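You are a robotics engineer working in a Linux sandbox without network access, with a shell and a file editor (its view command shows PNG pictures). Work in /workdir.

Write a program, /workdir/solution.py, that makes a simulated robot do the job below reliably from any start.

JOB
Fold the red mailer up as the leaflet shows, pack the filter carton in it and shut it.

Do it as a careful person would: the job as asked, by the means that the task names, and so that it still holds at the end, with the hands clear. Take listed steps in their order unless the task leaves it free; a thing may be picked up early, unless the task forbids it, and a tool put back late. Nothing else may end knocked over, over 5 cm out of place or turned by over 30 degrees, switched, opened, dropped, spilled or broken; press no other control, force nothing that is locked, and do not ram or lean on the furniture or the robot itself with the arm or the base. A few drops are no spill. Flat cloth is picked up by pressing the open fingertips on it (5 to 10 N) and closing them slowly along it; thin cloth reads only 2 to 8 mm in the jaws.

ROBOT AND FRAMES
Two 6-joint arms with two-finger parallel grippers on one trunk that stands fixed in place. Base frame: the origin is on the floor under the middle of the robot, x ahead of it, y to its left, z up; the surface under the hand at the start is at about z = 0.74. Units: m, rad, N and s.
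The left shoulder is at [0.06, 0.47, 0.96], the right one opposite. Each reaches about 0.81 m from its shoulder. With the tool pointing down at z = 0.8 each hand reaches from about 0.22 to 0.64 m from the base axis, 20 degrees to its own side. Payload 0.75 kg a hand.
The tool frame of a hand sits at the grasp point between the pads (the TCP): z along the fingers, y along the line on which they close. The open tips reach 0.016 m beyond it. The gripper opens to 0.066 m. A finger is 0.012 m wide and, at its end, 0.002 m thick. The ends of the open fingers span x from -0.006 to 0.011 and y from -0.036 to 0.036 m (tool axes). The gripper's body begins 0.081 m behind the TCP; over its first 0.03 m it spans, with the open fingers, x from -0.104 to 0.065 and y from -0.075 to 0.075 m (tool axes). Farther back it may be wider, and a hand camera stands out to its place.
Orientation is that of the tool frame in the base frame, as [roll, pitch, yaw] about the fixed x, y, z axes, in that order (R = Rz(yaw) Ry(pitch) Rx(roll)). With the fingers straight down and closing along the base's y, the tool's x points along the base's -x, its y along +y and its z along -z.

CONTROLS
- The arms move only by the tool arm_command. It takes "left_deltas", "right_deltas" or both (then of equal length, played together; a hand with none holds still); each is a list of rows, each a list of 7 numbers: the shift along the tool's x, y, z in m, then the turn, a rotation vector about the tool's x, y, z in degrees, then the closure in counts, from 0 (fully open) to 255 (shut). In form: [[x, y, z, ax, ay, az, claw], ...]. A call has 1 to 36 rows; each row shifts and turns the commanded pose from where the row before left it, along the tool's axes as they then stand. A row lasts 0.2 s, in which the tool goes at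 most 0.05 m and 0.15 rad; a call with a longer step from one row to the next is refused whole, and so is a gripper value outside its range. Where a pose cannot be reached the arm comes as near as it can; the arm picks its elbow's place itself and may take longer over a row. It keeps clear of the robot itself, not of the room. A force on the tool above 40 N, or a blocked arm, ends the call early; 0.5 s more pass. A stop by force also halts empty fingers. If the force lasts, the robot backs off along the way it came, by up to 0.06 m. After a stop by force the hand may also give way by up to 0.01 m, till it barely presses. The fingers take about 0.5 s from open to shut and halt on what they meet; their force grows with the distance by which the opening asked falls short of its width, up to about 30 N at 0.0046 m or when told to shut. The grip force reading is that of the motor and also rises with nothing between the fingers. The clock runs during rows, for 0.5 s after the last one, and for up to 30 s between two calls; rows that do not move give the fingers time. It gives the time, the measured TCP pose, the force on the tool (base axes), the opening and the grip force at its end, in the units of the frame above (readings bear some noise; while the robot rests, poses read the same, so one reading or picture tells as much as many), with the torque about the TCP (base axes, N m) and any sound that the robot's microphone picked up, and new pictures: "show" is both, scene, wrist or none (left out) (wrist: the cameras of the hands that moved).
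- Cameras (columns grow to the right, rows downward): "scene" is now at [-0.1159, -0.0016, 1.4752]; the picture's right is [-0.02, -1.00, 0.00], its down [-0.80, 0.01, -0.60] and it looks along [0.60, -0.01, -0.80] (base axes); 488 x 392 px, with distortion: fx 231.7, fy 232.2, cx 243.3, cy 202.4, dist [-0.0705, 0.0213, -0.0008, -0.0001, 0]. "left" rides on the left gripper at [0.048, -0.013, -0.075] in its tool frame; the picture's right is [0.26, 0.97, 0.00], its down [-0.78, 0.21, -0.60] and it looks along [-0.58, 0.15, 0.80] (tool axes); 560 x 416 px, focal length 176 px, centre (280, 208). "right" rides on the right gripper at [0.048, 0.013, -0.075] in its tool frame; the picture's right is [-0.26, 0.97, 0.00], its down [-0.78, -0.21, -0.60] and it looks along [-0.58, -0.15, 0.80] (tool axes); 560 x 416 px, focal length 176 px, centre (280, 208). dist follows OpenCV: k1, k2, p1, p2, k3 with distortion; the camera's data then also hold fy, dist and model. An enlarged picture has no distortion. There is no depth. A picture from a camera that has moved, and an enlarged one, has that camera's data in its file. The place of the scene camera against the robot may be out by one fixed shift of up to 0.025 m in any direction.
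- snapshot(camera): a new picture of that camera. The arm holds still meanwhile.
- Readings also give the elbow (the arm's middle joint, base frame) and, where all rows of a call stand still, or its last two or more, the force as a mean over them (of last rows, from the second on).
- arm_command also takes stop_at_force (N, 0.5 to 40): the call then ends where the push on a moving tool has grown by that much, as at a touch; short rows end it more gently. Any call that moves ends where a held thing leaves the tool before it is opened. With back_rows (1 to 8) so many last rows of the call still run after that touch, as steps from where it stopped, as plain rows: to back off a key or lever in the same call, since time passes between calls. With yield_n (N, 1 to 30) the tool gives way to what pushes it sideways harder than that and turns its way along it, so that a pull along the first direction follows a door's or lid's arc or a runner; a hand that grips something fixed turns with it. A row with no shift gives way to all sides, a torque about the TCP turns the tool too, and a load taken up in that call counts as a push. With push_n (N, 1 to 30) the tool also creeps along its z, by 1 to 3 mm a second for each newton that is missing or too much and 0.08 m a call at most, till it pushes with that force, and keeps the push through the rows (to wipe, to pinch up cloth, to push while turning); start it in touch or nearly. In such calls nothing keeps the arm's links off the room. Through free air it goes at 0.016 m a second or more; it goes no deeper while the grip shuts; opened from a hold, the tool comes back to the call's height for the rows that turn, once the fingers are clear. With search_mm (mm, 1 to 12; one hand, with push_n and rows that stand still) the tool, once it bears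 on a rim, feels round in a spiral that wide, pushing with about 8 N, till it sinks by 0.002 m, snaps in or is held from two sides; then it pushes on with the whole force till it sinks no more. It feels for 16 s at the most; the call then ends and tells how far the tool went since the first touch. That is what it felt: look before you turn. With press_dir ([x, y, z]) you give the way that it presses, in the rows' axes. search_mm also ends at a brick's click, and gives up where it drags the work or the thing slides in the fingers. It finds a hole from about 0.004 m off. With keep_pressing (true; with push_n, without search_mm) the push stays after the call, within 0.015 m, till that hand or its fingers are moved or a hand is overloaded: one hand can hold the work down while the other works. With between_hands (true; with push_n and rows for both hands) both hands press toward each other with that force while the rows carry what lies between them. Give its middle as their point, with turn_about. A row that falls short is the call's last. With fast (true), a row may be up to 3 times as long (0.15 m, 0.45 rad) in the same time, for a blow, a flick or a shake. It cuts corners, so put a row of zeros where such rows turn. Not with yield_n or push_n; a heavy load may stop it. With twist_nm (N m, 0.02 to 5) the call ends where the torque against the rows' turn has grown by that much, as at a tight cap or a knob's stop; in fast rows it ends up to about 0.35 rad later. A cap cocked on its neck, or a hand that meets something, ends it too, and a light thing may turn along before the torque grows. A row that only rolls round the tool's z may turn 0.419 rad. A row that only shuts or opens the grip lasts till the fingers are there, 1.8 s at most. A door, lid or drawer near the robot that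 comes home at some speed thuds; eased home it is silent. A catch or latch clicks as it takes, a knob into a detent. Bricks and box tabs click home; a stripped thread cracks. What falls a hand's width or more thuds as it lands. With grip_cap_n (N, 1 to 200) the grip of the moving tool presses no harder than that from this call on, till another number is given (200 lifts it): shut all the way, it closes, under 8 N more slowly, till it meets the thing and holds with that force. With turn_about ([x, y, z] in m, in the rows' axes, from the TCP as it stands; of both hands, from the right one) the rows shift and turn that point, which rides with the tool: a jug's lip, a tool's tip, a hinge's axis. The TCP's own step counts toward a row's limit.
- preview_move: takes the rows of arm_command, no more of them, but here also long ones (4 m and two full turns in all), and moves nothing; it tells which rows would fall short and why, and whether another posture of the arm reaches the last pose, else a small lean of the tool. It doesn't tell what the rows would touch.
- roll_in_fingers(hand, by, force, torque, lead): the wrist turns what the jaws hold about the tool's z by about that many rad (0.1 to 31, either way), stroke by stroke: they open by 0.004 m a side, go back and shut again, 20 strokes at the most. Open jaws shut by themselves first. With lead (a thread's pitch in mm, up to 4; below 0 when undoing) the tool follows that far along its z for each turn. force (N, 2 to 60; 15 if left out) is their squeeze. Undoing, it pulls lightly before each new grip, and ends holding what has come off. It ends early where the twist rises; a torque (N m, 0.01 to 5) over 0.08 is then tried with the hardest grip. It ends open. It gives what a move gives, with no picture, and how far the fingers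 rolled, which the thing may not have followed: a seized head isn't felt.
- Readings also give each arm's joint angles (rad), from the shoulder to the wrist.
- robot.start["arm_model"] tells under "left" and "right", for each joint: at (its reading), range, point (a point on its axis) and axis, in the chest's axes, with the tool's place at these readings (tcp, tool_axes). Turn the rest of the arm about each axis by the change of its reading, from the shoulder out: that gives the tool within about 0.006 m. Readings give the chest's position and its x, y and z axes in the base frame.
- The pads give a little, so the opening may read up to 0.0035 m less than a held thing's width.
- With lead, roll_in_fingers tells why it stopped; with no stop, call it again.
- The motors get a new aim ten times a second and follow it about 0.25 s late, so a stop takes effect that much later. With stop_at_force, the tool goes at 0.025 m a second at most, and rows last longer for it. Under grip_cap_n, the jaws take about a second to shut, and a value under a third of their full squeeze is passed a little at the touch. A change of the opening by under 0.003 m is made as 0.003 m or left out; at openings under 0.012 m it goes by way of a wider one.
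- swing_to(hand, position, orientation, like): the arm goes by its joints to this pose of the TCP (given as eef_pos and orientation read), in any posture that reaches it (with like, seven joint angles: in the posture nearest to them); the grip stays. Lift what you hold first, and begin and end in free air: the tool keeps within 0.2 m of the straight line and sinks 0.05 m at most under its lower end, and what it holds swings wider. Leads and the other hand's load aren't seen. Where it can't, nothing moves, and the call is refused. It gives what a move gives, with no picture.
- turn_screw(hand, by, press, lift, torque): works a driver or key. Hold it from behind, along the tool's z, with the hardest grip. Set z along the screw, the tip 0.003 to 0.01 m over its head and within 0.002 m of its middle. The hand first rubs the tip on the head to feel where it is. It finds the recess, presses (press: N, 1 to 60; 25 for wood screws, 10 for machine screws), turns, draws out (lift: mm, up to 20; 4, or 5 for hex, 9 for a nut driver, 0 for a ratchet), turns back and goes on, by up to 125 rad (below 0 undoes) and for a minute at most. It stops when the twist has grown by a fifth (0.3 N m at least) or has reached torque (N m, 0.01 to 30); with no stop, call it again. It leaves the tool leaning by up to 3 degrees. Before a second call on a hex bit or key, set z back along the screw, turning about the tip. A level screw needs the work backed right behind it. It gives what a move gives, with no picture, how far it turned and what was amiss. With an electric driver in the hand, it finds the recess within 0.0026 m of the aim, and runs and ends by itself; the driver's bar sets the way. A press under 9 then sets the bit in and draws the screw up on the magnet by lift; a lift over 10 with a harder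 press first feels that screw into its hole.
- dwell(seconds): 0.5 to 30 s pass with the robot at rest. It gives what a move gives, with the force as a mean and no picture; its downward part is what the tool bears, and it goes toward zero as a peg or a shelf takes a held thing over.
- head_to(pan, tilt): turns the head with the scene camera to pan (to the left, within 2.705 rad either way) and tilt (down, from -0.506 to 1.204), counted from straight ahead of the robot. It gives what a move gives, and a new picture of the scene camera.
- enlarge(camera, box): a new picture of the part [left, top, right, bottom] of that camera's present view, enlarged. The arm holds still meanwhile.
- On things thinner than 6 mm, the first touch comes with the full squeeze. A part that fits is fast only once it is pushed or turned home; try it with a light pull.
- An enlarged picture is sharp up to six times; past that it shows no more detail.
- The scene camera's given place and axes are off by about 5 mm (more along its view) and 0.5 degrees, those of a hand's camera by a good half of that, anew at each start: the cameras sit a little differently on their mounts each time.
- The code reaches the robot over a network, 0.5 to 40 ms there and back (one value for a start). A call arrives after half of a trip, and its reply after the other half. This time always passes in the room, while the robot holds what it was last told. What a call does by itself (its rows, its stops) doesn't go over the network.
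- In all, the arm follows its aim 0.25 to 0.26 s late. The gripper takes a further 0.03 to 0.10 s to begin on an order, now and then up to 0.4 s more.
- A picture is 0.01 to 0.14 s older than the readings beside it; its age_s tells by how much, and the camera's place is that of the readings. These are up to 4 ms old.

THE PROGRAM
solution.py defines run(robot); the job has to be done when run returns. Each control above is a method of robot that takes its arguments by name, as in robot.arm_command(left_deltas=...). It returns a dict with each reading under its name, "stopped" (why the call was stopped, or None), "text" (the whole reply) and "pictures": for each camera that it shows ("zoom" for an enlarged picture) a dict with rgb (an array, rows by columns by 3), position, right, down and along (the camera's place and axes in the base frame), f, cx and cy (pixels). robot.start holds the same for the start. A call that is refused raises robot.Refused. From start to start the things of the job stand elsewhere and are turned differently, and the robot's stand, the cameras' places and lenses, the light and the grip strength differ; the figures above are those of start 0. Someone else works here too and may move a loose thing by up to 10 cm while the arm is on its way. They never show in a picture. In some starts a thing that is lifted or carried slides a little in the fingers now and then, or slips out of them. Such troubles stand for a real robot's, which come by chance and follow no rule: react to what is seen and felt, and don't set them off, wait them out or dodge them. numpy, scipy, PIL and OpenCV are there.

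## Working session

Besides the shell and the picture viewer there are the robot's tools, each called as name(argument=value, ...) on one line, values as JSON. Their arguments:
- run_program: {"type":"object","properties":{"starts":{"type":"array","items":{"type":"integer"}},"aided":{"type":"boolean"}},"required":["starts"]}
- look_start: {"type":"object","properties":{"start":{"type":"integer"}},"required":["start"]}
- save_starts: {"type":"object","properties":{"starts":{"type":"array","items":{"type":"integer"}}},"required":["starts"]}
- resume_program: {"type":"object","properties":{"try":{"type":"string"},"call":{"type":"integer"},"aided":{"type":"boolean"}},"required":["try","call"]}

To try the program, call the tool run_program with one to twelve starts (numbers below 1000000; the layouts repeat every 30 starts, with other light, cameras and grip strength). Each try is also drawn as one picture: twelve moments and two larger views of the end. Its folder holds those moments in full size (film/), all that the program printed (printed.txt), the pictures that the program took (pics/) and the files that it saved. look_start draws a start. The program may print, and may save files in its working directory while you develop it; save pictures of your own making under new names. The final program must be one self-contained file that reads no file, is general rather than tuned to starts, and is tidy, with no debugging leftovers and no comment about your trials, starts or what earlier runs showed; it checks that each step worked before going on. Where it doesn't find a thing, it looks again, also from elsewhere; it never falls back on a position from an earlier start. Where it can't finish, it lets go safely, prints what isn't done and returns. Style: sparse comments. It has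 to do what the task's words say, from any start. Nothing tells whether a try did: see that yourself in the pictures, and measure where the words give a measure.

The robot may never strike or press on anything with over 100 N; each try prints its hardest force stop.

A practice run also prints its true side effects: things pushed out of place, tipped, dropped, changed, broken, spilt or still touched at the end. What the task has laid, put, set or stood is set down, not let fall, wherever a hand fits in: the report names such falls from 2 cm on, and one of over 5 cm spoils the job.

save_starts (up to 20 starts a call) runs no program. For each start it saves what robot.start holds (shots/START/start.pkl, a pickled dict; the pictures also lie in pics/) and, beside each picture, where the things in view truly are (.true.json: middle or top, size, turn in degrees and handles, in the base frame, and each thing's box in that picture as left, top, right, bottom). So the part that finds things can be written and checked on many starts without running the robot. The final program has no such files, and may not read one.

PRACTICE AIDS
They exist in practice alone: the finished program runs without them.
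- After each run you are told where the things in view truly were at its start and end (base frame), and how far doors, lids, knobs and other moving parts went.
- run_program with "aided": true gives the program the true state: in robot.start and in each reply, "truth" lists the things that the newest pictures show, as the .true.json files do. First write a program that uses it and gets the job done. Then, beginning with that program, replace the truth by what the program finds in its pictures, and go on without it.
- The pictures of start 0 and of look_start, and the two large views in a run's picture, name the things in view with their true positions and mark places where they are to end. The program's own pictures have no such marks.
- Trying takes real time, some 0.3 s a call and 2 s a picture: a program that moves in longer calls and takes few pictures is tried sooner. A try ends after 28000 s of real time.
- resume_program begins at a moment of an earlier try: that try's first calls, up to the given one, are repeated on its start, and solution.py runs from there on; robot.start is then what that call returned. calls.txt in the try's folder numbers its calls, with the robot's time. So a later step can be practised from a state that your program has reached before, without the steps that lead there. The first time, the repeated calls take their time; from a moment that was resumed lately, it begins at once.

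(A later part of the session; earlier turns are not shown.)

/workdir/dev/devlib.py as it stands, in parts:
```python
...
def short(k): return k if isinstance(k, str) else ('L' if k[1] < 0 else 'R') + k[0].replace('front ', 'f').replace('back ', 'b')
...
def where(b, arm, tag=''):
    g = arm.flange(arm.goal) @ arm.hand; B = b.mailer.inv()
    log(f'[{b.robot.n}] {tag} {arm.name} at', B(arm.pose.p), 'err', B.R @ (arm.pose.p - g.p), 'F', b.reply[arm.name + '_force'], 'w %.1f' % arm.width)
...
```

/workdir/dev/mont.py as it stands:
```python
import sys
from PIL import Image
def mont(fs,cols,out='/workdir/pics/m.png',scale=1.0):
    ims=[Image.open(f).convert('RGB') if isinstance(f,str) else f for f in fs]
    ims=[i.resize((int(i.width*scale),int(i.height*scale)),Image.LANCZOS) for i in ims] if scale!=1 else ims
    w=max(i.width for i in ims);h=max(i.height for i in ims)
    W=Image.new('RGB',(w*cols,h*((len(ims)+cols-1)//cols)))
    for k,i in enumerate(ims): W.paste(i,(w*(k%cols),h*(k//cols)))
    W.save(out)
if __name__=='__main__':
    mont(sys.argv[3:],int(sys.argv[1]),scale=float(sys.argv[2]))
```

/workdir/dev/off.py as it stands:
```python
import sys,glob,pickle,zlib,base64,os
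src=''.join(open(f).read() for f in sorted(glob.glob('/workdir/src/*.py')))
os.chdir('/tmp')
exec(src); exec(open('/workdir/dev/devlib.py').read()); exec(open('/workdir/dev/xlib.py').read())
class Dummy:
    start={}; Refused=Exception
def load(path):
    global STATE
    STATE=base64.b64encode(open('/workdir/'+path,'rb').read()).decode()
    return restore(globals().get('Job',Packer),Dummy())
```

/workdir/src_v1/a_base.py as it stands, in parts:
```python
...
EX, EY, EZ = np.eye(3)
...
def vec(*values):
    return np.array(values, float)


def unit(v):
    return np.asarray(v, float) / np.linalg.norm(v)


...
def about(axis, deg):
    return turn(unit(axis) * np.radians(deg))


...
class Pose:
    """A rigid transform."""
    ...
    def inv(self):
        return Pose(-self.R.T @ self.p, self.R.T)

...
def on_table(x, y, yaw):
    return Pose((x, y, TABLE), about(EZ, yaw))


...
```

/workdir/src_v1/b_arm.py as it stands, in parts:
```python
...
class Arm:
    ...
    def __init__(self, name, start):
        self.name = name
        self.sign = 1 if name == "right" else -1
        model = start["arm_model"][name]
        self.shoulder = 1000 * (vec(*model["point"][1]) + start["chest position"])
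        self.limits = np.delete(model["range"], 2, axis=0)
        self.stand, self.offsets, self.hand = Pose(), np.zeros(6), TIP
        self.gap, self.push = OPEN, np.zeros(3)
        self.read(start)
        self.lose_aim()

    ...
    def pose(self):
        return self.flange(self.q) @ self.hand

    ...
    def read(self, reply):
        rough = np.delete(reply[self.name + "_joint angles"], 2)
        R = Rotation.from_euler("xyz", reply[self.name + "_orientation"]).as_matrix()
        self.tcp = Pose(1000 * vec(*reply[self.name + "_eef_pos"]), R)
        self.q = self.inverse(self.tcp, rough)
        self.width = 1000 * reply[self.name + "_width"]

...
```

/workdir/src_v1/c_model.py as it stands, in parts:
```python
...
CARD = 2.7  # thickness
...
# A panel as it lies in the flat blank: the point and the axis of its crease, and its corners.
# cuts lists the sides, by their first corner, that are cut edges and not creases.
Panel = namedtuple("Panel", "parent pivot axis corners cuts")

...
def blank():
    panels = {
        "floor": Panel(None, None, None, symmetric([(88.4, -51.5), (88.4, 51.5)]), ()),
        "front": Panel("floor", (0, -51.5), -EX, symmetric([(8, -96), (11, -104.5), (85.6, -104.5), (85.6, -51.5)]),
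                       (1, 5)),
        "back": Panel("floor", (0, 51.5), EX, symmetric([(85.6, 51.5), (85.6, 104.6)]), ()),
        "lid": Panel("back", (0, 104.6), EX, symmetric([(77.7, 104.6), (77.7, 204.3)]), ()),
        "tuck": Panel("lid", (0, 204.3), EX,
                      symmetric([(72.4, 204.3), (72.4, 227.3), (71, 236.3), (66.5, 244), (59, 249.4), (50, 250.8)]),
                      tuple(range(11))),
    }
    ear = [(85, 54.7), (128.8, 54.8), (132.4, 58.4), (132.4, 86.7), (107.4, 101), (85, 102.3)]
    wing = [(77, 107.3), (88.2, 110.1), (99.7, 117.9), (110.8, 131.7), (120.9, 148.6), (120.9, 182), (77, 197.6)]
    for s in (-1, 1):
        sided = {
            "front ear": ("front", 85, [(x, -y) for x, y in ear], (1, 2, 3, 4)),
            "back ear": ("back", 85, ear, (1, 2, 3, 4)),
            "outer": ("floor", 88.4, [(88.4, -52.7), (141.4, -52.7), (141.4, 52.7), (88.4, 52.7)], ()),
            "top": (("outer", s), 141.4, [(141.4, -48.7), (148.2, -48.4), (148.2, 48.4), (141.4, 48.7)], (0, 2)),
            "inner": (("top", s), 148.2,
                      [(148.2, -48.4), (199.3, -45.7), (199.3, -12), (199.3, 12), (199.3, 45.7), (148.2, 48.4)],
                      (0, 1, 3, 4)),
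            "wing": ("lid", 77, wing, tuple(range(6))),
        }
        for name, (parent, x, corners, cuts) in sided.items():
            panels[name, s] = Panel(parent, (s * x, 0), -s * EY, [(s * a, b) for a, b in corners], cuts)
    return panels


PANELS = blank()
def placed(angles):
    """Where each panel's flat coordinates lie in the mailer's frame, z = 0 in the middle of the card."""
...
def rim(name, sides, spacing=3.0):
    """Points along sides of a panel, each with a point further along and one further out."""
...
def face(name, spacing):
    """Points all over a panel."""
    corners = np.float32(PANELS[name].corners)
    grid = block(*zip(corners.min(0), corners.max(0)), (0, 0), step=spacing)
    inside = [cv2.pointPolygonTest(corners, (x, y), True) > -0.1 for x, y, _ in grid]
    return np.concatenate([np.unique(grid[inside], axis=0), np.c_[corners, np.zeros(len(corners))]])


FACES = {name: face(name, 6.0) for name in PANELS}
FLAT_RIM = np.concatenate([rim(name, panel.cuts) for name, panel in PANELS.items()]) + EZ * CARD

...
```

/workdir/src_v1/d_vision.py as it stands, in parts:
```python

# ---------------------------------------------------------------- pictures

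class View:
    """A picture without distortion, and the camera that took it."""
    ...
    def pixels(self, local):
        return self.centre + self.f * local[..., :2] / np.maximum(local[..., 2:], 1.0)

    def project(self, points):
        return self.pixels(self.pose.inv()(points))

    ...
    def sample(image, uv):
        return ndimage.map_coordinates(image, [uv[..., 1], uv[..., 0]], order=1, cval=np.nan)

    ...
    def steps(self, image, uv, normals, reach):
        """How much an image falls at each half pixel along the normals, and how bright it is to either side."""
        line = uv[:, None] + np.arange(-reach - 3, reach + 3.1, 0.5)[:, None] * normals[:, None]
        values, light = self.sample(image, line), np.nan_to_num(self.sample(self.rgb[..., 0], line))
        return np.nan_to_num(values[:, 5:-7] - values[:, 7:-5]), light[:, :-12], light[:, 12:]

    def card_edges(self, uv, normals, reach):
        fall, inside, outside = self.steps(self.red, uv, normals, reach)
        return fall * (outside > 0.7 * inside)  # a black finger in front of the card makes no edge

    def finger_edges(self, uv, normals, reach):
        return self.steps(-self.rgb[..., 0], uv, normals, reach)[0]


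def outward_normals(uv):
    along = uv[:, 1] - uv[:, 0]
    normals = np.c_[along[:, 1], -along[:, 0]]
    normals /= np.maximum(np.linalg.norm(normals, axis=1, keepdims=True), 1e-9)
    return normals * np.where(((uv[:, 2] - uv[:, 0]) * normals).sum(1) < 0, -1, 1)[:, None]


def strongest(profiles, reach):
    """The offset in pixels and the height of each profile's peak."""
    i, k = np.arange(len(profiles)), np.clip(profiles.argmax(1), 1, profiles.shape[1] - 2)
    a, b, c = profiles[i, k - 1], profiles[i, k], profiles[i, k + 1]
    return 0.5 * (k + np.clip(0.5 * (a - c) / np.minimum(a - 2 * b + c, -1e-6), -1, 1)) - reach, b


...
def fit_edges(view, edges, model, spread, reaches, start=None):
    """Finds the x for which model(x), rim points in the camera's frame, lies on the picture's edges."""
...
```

```bash
cd /workdir && python3 - <<'E'
import re
p='src/c_model.py'; s=open(p).read()
s=s.replace('''FACES = {name: face(name, 6.0) for name in PANELS}
''','''def facets(corners, thickness, cuts=()):
    """The faces of a slab, as corners and outward normal, and whether each is a cut edge."""
    flat, lift = np.c_[corners, np.zeros(len(corners))], EZ * thickness / 2
    out = [(flat + lift, EZ, False), (flat - lift, -EZ, False)]
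    for i, (a, b) in enumerate(zip(flat, np.roll(flat, -1, 0))):
        normal = unit(np.cross(b - a, EZ))
        normal *= np.sign(normal @ (a - flat.mean(0)))
        out.append((np.array([a + lift, b + lift, b - lift, a - lift]), normal, i in cuts))
    return out


FACES = {name: face(name, 6.0) for name in PANELS}
FACETS = {name: facets(panel.corners, CARD, panel.cuts + panel.slits) for name, panel in PANELS.items()}
RIMS = {name: np.concatenate([rim(name, range(len(panel.corners))) + EZ * z for z in (-CARD / 2, CARD / 2)])
        for name, panel in PANELS.items()}
''')
s=s.replace('''# cuts lists the sides, by their first corner, that are cut edges and not creases.
Panel = namedtuple("Panel", "parent pivot axis corners cuts")''','''# cuts lists the sides, by their first corner, that are the blank's outline, slits those cut within it.
Panel = namedtuple("Panel", "parent pivot axis corners cuts slits", defaults=((),))''')
s=s.replace('''[(x, -y) for x, y in ear], (1, 2, 3, 4)),''','''[(x, -y) for x, y in ear], (1, 2, 3, 4), (0,)),''')
s=s.replace('''"back ear": ("back", 85, ear, (1, 2, 3, 4)),''','''"back ear": ("back", 85, ear, (1, 2, 3, 4), (0,)),''')
s=s.replace('''(88.4, 52.7)], ()),''','''(88.4, 52.7)], (), (0, 2)),''')
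s=s.replace('''for name, (parent, x, corners, cuts) in sided.items():
            panels[name, s] = Panel(parent, (s * x, 0), -s * EY, [(s * a, b) for a, b in corners], cuts)''','''for name, (parent, x, corners, *sides) in sided.items():
            panels[name, s] = Panel(parent, (s * x, 0), -s * EY, [(s * a, b) for a, b in corners], *sides)''')
s=s.replace('''(1, 5)),
        "back"''','''(1, 5), (0, 6, 7)),
        "back"''')
open(p,'w').write(s)
p='src/d_vision.py'; s=open(p).read()
s=s.replace('''        return fall * (outside > 0.7 * inside)  # a black finger in front of the card makes no edge
''','''        return fall * (outside > 0.7 * inside)  # a black finger in front of the card makes no edge

    def fold_edges(self, uv, normals, reach):
        return self.steps(self.red, uv, normals, reach)[0]
''')
s+='''

def render(view, pose, angles, zoom=1):
    """Where a camera would see the mailer's red faces, and the inverse depth of the mailer."""
    red, near = np.zeros((2, *(zoom * n for n in view.red.shape)), np.float32)
    for name, frame in placed(angles).items():
        local = view.pose.inv() @ pose @ frame
        for corners, normal, cut in FACETS[name]:
            corners, normal = local(corners), local.R @ normal
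            if normal @ corners[0] > -1:
                continue
            uv = zoom * (view.pixels(corners) + 0.5) - 0.5
            low, high = (np.clip(e, 0, red.shape[::-1]).astype(int) for e in (uv.min(0), uv.max(0) + 2))
            if np.any(high <= low):
                continue
            mask = cv2.fillPoly(np.zeros((high - low)[::-1], np.uint8), [np.int32((uv - low) * 16)], 1, shift=4)
            x, y = (((np.arange(low[k], high[k]) + 0.5) / zoom - 0.5 - view.centre[k]) / view.f for k in (0, 1))
            depth = (normal[0] * x + normal[1] * y[:, None] + normal[2]) / (normal @ corners[0])
            depth = np.minimum(depth, 1 / corners[:, 2].min())
            window = np.s_[low[1]:high[1], low[0]:high[0]]
            front = (mask > 0) & (depth > near[window])
            near[window][front], red[window][front] = depth[front], not cut
    return red, near


def visible_rims(view, pose, angles):
    """For each panel, the rim points at which the camera sees the red end, turned toward what is not red."""
    red, near = render(view, pose, angles, 2)
    found = {}
    for name, frame in placed(angles).items():
        local, points = view.pose.inv() @ pose @ frame, RIMS[name].copy()
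        across = np.cross(points[:, 1] - points[:, 0], points[:, 0] - local.inv().p)
        points[:, 2] = points[:, 0] + across / np.linalg.norm(across, axis=1, keepdims=True)
        seen = local(points)
        uv = view.pixels(seen)
        line = 2 * (uv[:, None, 0] + vec(-2.5, -1.2, 0, 1.2, 2.5)[:, None] * outward_normals(uv)[:, None]) + 0.5
        colour = view.sample(red, line)
        step = colour[:, 1] - colour[:, 3]
        points[step < 0, 2] -= 2 * (points[:, 2] - points[:, 0])[step < 0]
        in_front = view.sample(near, line[:, 2]) < 1 / (seen[:, 0, 2] - 4)
        found[name] = points[in_front & (np.abs(step) > 0.8) & (np.where(step > 0, colour[:, 0], colour[:, 4]) > 0.8)]
    return found


Sight = namedtuple("Sight", "pose angles hits")


def fit_mailer(view, pose, angles, loose, reaches):
    """Fits the mailer's pose, and the loose creases within about 5 degrees, to a picture."""
    def state(x):
        bent = {name: angles.get(name, 0.0) + by for name, by in zip(loose, x[3:])}
        return pose @ Pose((x[0], x[1], 0), about(EZ, x[2])), {**angles, **bent}

    def model(x):
        there, bent = state(x)
        local = view.pose.inv() @ there
        return np.concatenate([(local @ frame)(rims[name]) for name, frame in placed(bent).items()])

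    x = np.zeros(3 + len(loose))
    for reach in reaches:
        rims = visible_rims(view, *state(x))
        x, hits, _ = fit_edges(view, view.fold_edges, model, [10, 10, 5] + [1.5] * len(loose), (reach,), x)
    return Sight(*state(x), hits.mean())


def likeness(view, pose, angles):
    """How much of the picture's red the mailer explains."""
    return float((render(view, pose, angles)[0] * view.evidence).sum())
'''
open(p,'w').write(s)
E
cat > dev/vt.py <<'E'
import sys,json,time
exec(open('/workdir/dev/off.py').read())
b=load('runs/051_start19/ck_wings.pkl')
def A(**k):
    d={}
    for n,v in k.items():
        if n[0] in 'LR':
            nm={'fear':'front ear','bear':'back ear'}.get(n[1:],n[1:]); d[nm,-1 if n[0]=='L' else 1]=v
        else: d[n]=v
    return d
ears=dict(Lfear=84,Lbear=83,Rfear=87,Rbear=87)
tray=dict(front=89,back=89,tuck=15,Lfear=89,Lbear=89,Rfear=89,Rbear=89,Louter=90,Ltop=82,Linner=97,Router=90,Rtop=81,Rinner=98,Lwing=4)
CASES=[('031','105',(370,-37,-4),A()),('031','119',(370,-33,-4),A(front=13)),('031','134',(371,-32,-3),A(front=85,Lfear=-4,Rfear=-4)),
('031','145',(372,-37,-3),A(front=84,tuck=14,Lfear=-4,Rfear=-4)),('031','152',(340,-27,-31),A(front=85,tuck=14,Lfear=-4,Rfear=-4)),
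('031','173',(339,-30,-29),A(front=84,back=84,lid=2,tuck=15,Lfear=-4,Rfear=-5)),('031','179',(401,19,-89),A(front=85,back=82,lid=1,tuck=15,Lfear=-4,Rfear=-5)),
('031','201',(406,-19,-87),A(front=84,back=77,tuck=15,Lfear=-4,Rfear=-5,Rinner=13)),('031','259',(407,-19,-87),A(front=85,back=84,lid=2,tuck=15,Lwing=4,Rinner=12,**ears)),
('031','286',(409,-13,-87),A(front=85,back=83,lid=1,tuck=15,Lwing=4,Router=48,Rtop=22,Rinner=72,**ears)),
('048','241',(401,19,-89),A(front=85,back=84,lid=2,tuck=15,Lwing=4,**ears)),
('049','273',(403,19,-89),A(**{**tray,'Router':0,'Rtop':0,'Rinner':0,'Rfear':87,'Rbear':87})),('049','305',(403,19,-89),A(**tray)),
('050','320',(399,19,-89),A(**tray)),('050','345',(398,19,-89),A(**{**tray,'Rwing':90,'tuck':80})),('051','360',(396,20,-91),A(**{**tray,'Rwing':90,'Lwing':88,'tuck':56})),
('051','388',(435,15,-86),A(**{**tray,'Rwing':90,'Lwing':88,'tuck':62,'lid':20})),('052','383',(402,19,-92),A(**{**tray,'Rwing':90,'Lwing':89,'tuck':88,'lid':92,'back':91}))]
def pic(run,n,start=19):
    f=f'/workdir/runs/{run}_start{start}/pics/{n}_zoom'
    p=json.load(open(f+'.json')); p['rgb']=cv2.imread(f+'.png')[...,::-1]; return p
def overlay(v,pose,angles,S=3):
    im=cv2.resize(np.uint8(np.clip(v.rgb,0,255))[...,::-1],None,fx=S,fy=S,interpolation=cv2.INTER_CUBIC)
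    rims=visible_rims(v,pose,angles)
    for n,f in placed(angles).items():
        if not len(rims[n]): continue
        uv=v.project((pose@f)(rims[n])); nr=outward_normals(uv); off,h=strongest(v.fold_edges(uv[:,0],nr,3),3)
        for p,q,o,hh in zip(uv[:,0],nr,off,h):
            c=(0,255,0) if abs(o)<1 and hh>8 else (255,80,0)
            cv2.circle(im,tuple(np.int32((p+.5)*S*8)),10,c,-1,cv2.LINE_AA,3)
    return im
E
cat > /tmp/t1.py <<'E'
exec(open('/workdir/dev/vt.py').read())
ims=[]
for run,n,t,ang_ in CASES:
    v=View(pic(run,n),b.eye); P=b.shift@on_table(*t); t0=time.time()
    s=fit_mailer(v,P@Pose((2,-2,0),about(EZ,1)),ang_,[k for k in PANELS if k!='floor'],(6,4,3,2,2))
    d=P.inv()@s.pose
    print(run,n,d.p[:2],'%.1f hits %.2f t%.2f'%(d.yaw,s.hits,time.time()-t0),' '.join(f"{short(k)}{s.angles[k]-ang_.get(k,0):+.0f}" for k in s.angles if abs(s.angles[k]-ang_.get(k,0))>1.5))
    cv2.imwrite(f'/workdir/pics/v_{run}_{n}.png',overlay(v,s.pose,s.angles))
E
python3 /tmp/t1.py
```

```text
031 105 [-0.5 -0.5] 0.2 hits 0.67 t0.14 
031 119 [-0.1 -0.9] 0.3 hits 0.82 t0.13 
031 134 [-0.7 -0.9] -0.4 hits 0.68 t0.12 Lbear+2
031 145 [-0.6 -0.6] -0.4 hits 0.82 t0.12 
031 152 [0.  0.3] -0.0 hits 0.75 t0.14 
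031 173 [ 0.5 -0.2] -0.2 hits 0.79 t0.13 
031 179 [0.9 0.4] 0.3 hits 0.85 t0.11 Rinner+2
031 201 [ 0.7 -0.1] 0.2 hits 0.94 t0.12 
031 259 [ 0.2 -0.1] 0.4 hits 0.93 t0.11 
031 286 [-0.  -0.2] 0.2 hits 0.94 t0.13 
048 241 [0.5 0.5] 0.3 hits 0.94 t0.12 Rfear-2 Rbear-3
049 273 [ 0.3 -1.4] 0.2 hits 0.94 t0.13 Rfear-3 Rbear-4
049 305 [0.2 0.5] 0.1 hits 0.96 t0.12 
050 320 [0.9 0.4] 0.3 hits 0.89 t0.12 
050 345 [-3.4 -4.8] -2.8 hits 0.90 t0.12 
051 360 [0.7 0.1] -0.5 hits 0.90 t0.12 
051 388 [0.6 0.2] 0.3 hits 0.90 t0.12 
052 383 [0.6 0.4] 0.2 hits 0.94 t0.12 
```

```bash
cd /workdir && python3 dev/mont.py 2 0.62 pics/v_031_173.png pics/v_048_241.png pics/v_051_360.png pics/v_052_383.png; grep -n "box" runs/050_start19/log.txt | tail -4
```

```text
4:[267] packed | box [399.  19. 741.] -89.0 0  front=89? back=89? lid=-1? tuck=15? Lfear=89 Lbear=89 Louter=90 Ltop=82 Linner=97 Lwing=4 Rfear=89 Rbear=89 Router=90 Rtop=81 Rinner=98
15:[290] wing | box [393.  23. 741.] -92.0 0  front=90? back=89? lid=-1? tuck=80? Lfear=89 Lbear=89 Louter=90 Ltop=82 Linner=97 Lwing=3 Rfear=89 Rbear=89 Router=90 Rtop=81 Rinner=98 Rwing=90
```

View /workdir/pics/m.png

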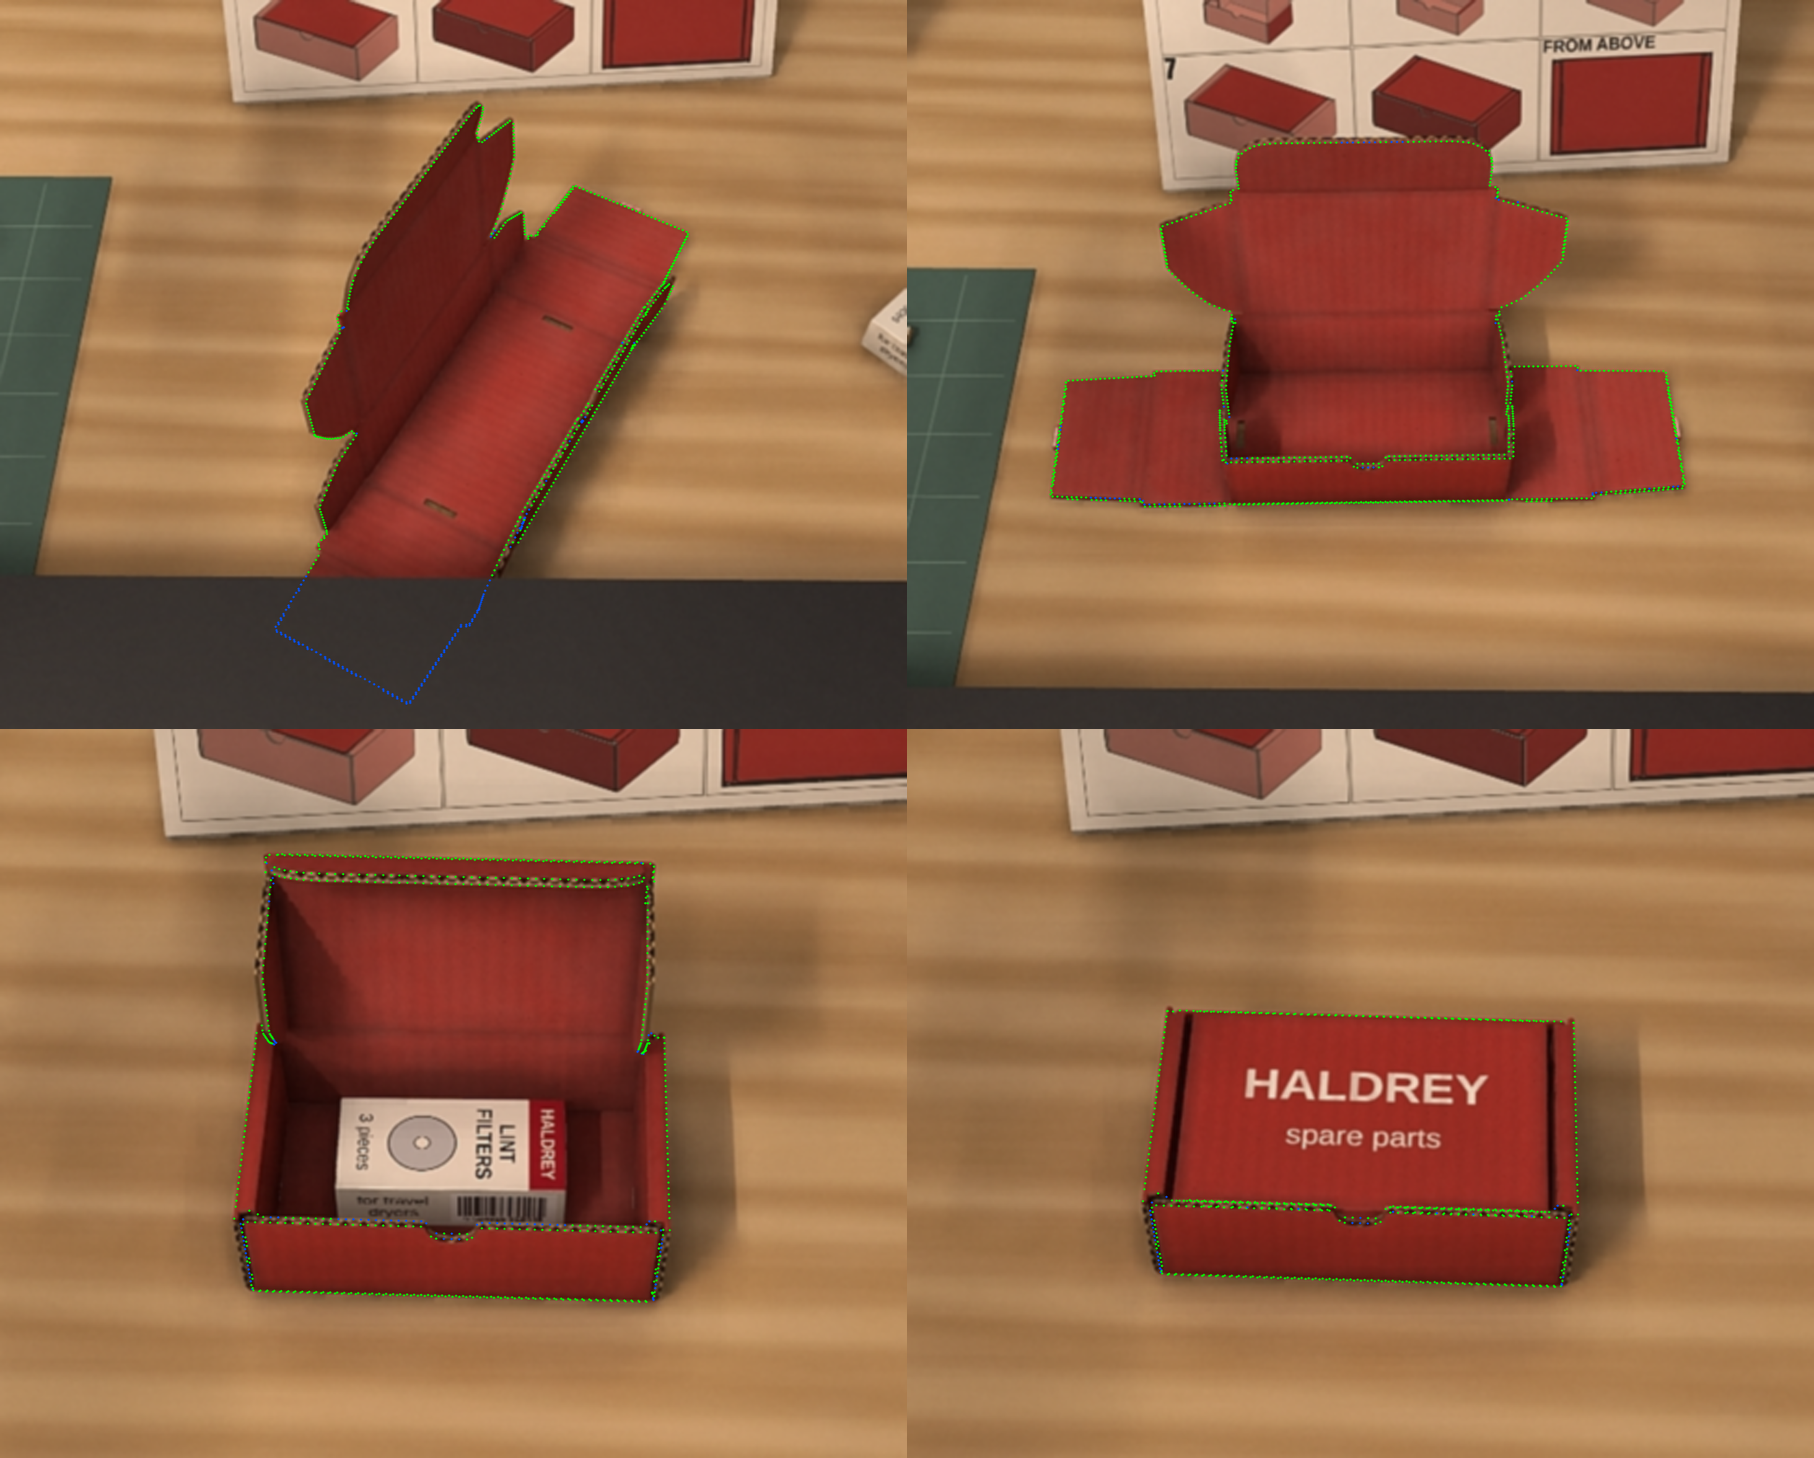

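```bash
cd /workdir && cat > /tmp/t2.py <<'E'
exec(open('/workdir/dev/vt.py').read())
def evidence(rgb):
    r,g=rgb[...,0],rgb[...,1]
    red=(r>1.75*g)&(r>30)
    ratio=g/np.maximum(r,1)
    typical=np.median(ratio[red])
    e=np.clip((typical*1.55-ratio)/(0.3*typical),-1,1)
    return e*(red|(r>0.5*np.median(r[red])))
def edge_score(v,pose,angles):
    rims=visible_rims(v,pose,angles)
    uv=v.project(np.concatenate([(pose@f)(rims[n]) for n,f in placed(angles).items()]))
    h=v.fold_edges(uv[:,0],outward_normals(uv),1).max(1)
    return np.minimum(h/ (0.25*np.percentile(v.red,95)/2),1).sum()-0.5*len(h)
T={('031','119'):['front','tuck'],('031','134'):['front'],('031','145'):['tuck','front'],('031','152'):['front','tuck'],('031','173'):['back','lid','front'],('031','179'):['back','lid','tuck','front',('front ear',1),('back ear',-1),('wing',1)],
('031','259'):[('front ear',1),('back ear',1),('front ear',-1),('back ear',-1),'front','back'],('048','241'):[('front ear',1),('back ear',1),('front ear',-1),('back ear',-1),('outer',1)],
('049','305'):[('outer',1),('top',1),('inner',1),('outer',-1),('top',-1),'tuck'],('050','345'):['tuck',('wing',1),('wing',-1),'lid'],('051','360'):['tuck',('wing',1),('wing',-1),'lid'],('051','388'):['tuck','lid'],('052','383'):['lid','tuck']}
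for run,n,t,ang_ in CASES:
    if (run,n) not in T: continue
    if n=='345': t=(393,23,-92)
    v=View(pic(run,n),b.eye); P=b.shift@on_table(*t); v.evidence=evidence(v.rgb)
    P=fit_mailer(v,P,ang_,[],(3,2)).pose
    for h in T[run,n]:
        t0=time.time(); vals=np.arange(-10.5,115,3)
        L=np.array([likeness(v,P,{**ang_,h:a}) for a in vals]); t1=time.time()
        E=np.array([edge_score(v,P,{**ang_,h:a}) for a in vals])
        def rep(S):
            k=S.argmax(); far=np.abs(vals-vals[k])>12
            return f"{vals[k]:5.0f} margin {S[k]-S[far].max():6.0f} (2nd {vals[far][S[far].argmax()]:.0f})"
        print(run,n,f"{short(h):7}true {ang_.get(h,0):3} | area {rep(L)} | edge {rep(E)} t {t1-t0:.2f} {time.time()-t1:.2f}")
E
python3 /tmp/t2.py
```

```text
031 119 front  true  13 | area     8 margin    317 (2nd 22) | edge    14 margin     28 (2nd -2) t 0.20 0.60
031 119 tuck   true   0 | area    -2 margin    295 (2nd 14) | edge     8 margin     16 (2nd -8) t 0.20 0.62
031 134 front  true  85 | area    86 margin   1264 (2nd 110) | edge    86 margin     99 (2nd 70) t 0.20 0.61
031 145 tuck   true  14 | area    10 margin    187 (2nd 26) | edge    16 margin      9 (2nd 2) t 0.20 0.62
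031 145 front  true  84 | area    82 margin   1456 (2nd 110) | edge    82 margin     89 (2nd 98) t 0.20 0.63
031 152 front  true  85 | area    86 margin    157 (2nd 70) | edge    86 margin     93 (2nd 112) t 0.24 0.72
031 152 tuck   true  14 | area    10 margin    246 (2nd 28) | edge    20 margin     18 (2nd 38) t 0.24 0.70
031 173 back   true  84 | area    82 margin   7034 (2nd 98) | edge    82 margin    155 (2nd 68) t 0.22 0.58
031 173 lid    true   2 | area     2 margin   5583 (2nd 16) | edge     2 margin    179 (2nd 112) t 0.21 0.59
031 173 front  true  84 | area    82 margin    524 (2nd 110) | edge    86 margin    125 (2nd 112) t 0.22 0.64
031 179 back   true  82 | area    82 margin    478 (2nd 68) | edge    82 margin    119 (2nd 112) t 0.20 0.60
031 179 lid    true   1 | area     2 margin   2793 (2nd 16) | edge     2 margin     69 (2nd 16) t 0.19 0.56
031 179 tuck   true  15 | area   -10 margin     51 (2nd 14) | edge    14 margin     23 (2nd 52) t 0.20 0.64
031 179 front  true  85 | area    56 margin     42 (2nd 86) | edge    86 margin    115 (2nd 56) t 0.21 0.63
031 179 Rfear  true  -5 | area    -4 margin      9 (2nd 112) | edge    -2 margin     32 (2nd 98) t 0.22 0.64
031 179 Lbear  true   0 | area    -2 margin    107 (2nd 14) | edge    -2 margin     10 (2nd 14) t 0.21 0.63
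031 179 Rwing  true   0 | area     2 margin      0 (2nd 16) | edge    64 margin      4 (2nd 80) t 0.22 0.65
031 259 Rfear  true  87 | area    88 margin     41 (2nd 104) | edge    86 margin     17 (2nd -2) t 0.22 0.66
031 259 Rbear  true  87 | area    88 margin    148 (2nd 74) | edge    88 margin     29 (2nd 40) t 0.21 0.65
031 259 Lfear  true  84 | area    86 margin     50 (2nd 106) | edge    82 margin     12 (2nd 100) t 0.21 0.66
031 259 Lbear  true  83 | area    86 margin    128 (2nd 70) | edge    82 margin     29 (2nd 106) t 0.21 0.65
031 259 front  true  85 | area    86 margin    195 (2nd 106) | edge    86 margin    106 (2nd 106) t 0.22 0.65
031 259 back   true  84 | area    82 margin   1387 (2nd 68) | edge    82 margin    150 (2nd 2) t 0.21 0.63
048 241 Rfear  true  87 | area    88 margin     55 (2nd 112) | edge    86 margin     25 (2nd 110) t 0.21 0.65
048 241 Rbear  true  87 | area    82 margin    162 (2nd 112) | edge    82 margin     31 (2nd 68) t 0.22 0.67
048 241 Lfear  true  84 | area    86 margin     69 (2nd 104) | edge    86 margin     19 (2nd 110) t 0.22 0.65
048 241 Lbear  true  83 | area    86 margin    133 (2nd 70) | edge    82 margin     29 (2nd 38) t 0.21 0.61
048 241 Router true   0 | area    -2 margin   1339 (2nd 14) | edge     2 margin     79 (2nd 94) t 0.21 0.55
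049 305 Router true  90 | area    92 margin    668 (2nd 112) | edge    92 margin     44 (2nd 110) t 0.24 0.70
049 305 Rtop   true  81 | area    92 margin      6 (2nd 74) | edge    46 margin      3 (2nd 10) t 0.23 0.69
049 305 Rinner true  98 | area    94 margin      7 (2nd 80) | edge    70 margin      0 (2nd 86) t 0.24 0.66
049 305 Louter true  90 | area    92 margin    717 (2nd 112) | edge    92 margin     50 (2nd 106) t 0.23 0.64
049 305 Ltop   true  82 | area    80 margin     10 (2nd 94) | edge    10 margin      3 (2nd 58) t 0.23 0.68
049 305 tuck   true  15 | area    16 margin   1727 (2nd 2) | edge    16 margin     44 (2nd 46) t 0.23 0.67
050 345 tuck   true  80 | area    80 margin    445 (2nd 44) | edge    80 margin     71 (2nd 112) t 0.24 0.70
050 345 Rwing  true  90 | area    92 margin    302 (2nd 112) | edge    88 margin     29 (2nd 112) t 0.24 0.72
050 345 Lwing  true   4 | area     4 margin    475 (2nd -10) | edge     4 margin     28 (2nd 20) t 0.24 0.71
050 345 lid    true   0 | area    -2 margin   6246 (2nd 14) | edge     2 margin     64 (2nd 20) t 0.22 0.66
051 360 tuck   true  56 | area    56 margin    475 (2nd 112) | edge    56 margin     67 (2nd 112) t 0.24 0.67
051 360 Rwing  true  90 | area    92 margin    343 (2nd 106) | edge    88 margin     37 (2nd 74) t 0.24 0.67
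051 360 Lwing  true  88 | area    88 margin    605 (2nd 106) | edge    88 margin     34 (2nd 74) t 0.24 0.67
051 360 lid    true   0 | area    -2 margin   3833 (2nd 14) | edge    -2 margin    174 (2nd 58) t 0.22 0.60
051 388 tuck   true  62 | area    26 margin    594 (2nd 70) | edge    26 margin     23 (2nd 4) t 0.20 0.59
051 388 lid    true  20 | area    22 margin   6085 (2nd 8) | edge    22 margin    188 (2nd 50) t 0.21 0.65
052 383 lid    true  92 | area    88 margin      4 (2nd 104) | edge    92 margin     26 (2nd 56) t 0.22 0.66
052 383 tuck   true  88 | area    86 margin      6 (2nd 100) | edge   112 margin      7 (2nd 98) t 0.22 0.65
```

```bash
cd /workdir && grep -n "box" runs/051_start19/log.txt | tail -3; cat > /tmp/t3.py <<'E'
import pickle,numpy as np,cv2,json
ims=[]
for i in range(30):
    p=pickle.load(open(f'/workdir/shots/{i}/start.pkl','rb'))['pictures']['scene']
    xs,ys=np.meshgrid(np.arange(760,200,-2.),np.arange(420,-480,-2.),indexing='ij')
    d=np.stack([xs,ys,740+0*xs],-1)/1000-p['position']
    R=np.array([p['right'],p['down'],p['along']]); l=(d@R.T).reshape(-1,3)
    K=np.array([[p['f'],0,p['cx']],[0,p.get('fy',p['f']),p['cy']],[0,0,1]])
    uv=cv2.projectPoints(l,np.zeros(3),np.zeros(3),K,np.array(p['dist'],float))[0].reshape(*xs.shape,2).astype('f4')
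    im=cv2.remap(p['rgb'],uv[...,0],uv[...,1],cv2.INTER_CUBIC)[...,::-1].copy()
    for x in (300,400,500,600): cv2.line(im,(0,(760-x)//2),(450,(760-x)//2),(255,255,0),1)
    for y in (-400,-300,-200,0,200,300): cv2.line(im,((420-y)//2,0),((420-y)//2,280),(255,255,0),1)
    cv2.putText(im,str(i),(5,20),0,0.7,(255,255,255),2); ims.append(im)
cv2.imwrite('/workdir/pics/m.png',cv2.resize(np.vstack([np.hstack(ims[k:k+5]) for k in range(0,30,5)]),None,fx=.88,fy=.88,interpolation=cv2.INTER_AREA))
E
python3 /tmp/t3.py
```

```text
13:[302] wings | box [396.  20. 741.] -91.0 0  front=90 back=89? lid=-1 tuck=56 Lfear=89? Lbear=89? Louter=90 Ltop=82 Linner=97 Lwing=88 Rfear=89? Rbear=89 Router=90 Rtop=81 Rinner=98 Rwing=90
35:[329] shut | box [435.  15. 741.] -86.0 0  front=90 back=91? lid=20 tuck=62 Lfear=89? Lbear=89? Louter=90 Ltop=82 Linner=97 Lwing=88 Rfear=89? Rbear=89 Router=90 Rtop=81 Rinner=98 Rwing=90
36:[331] shut | box [435.  15. 741.] -86.0 0  front=90 back=91? lid=20 tuck=62 Lfear=89? Lbear=89? Louter=90 Ltop=82 Linner=97 Lwing=88 Rfear=89? Rbear=89 Router=90 Rtop=81 Rinner=98 Rwing=90
```

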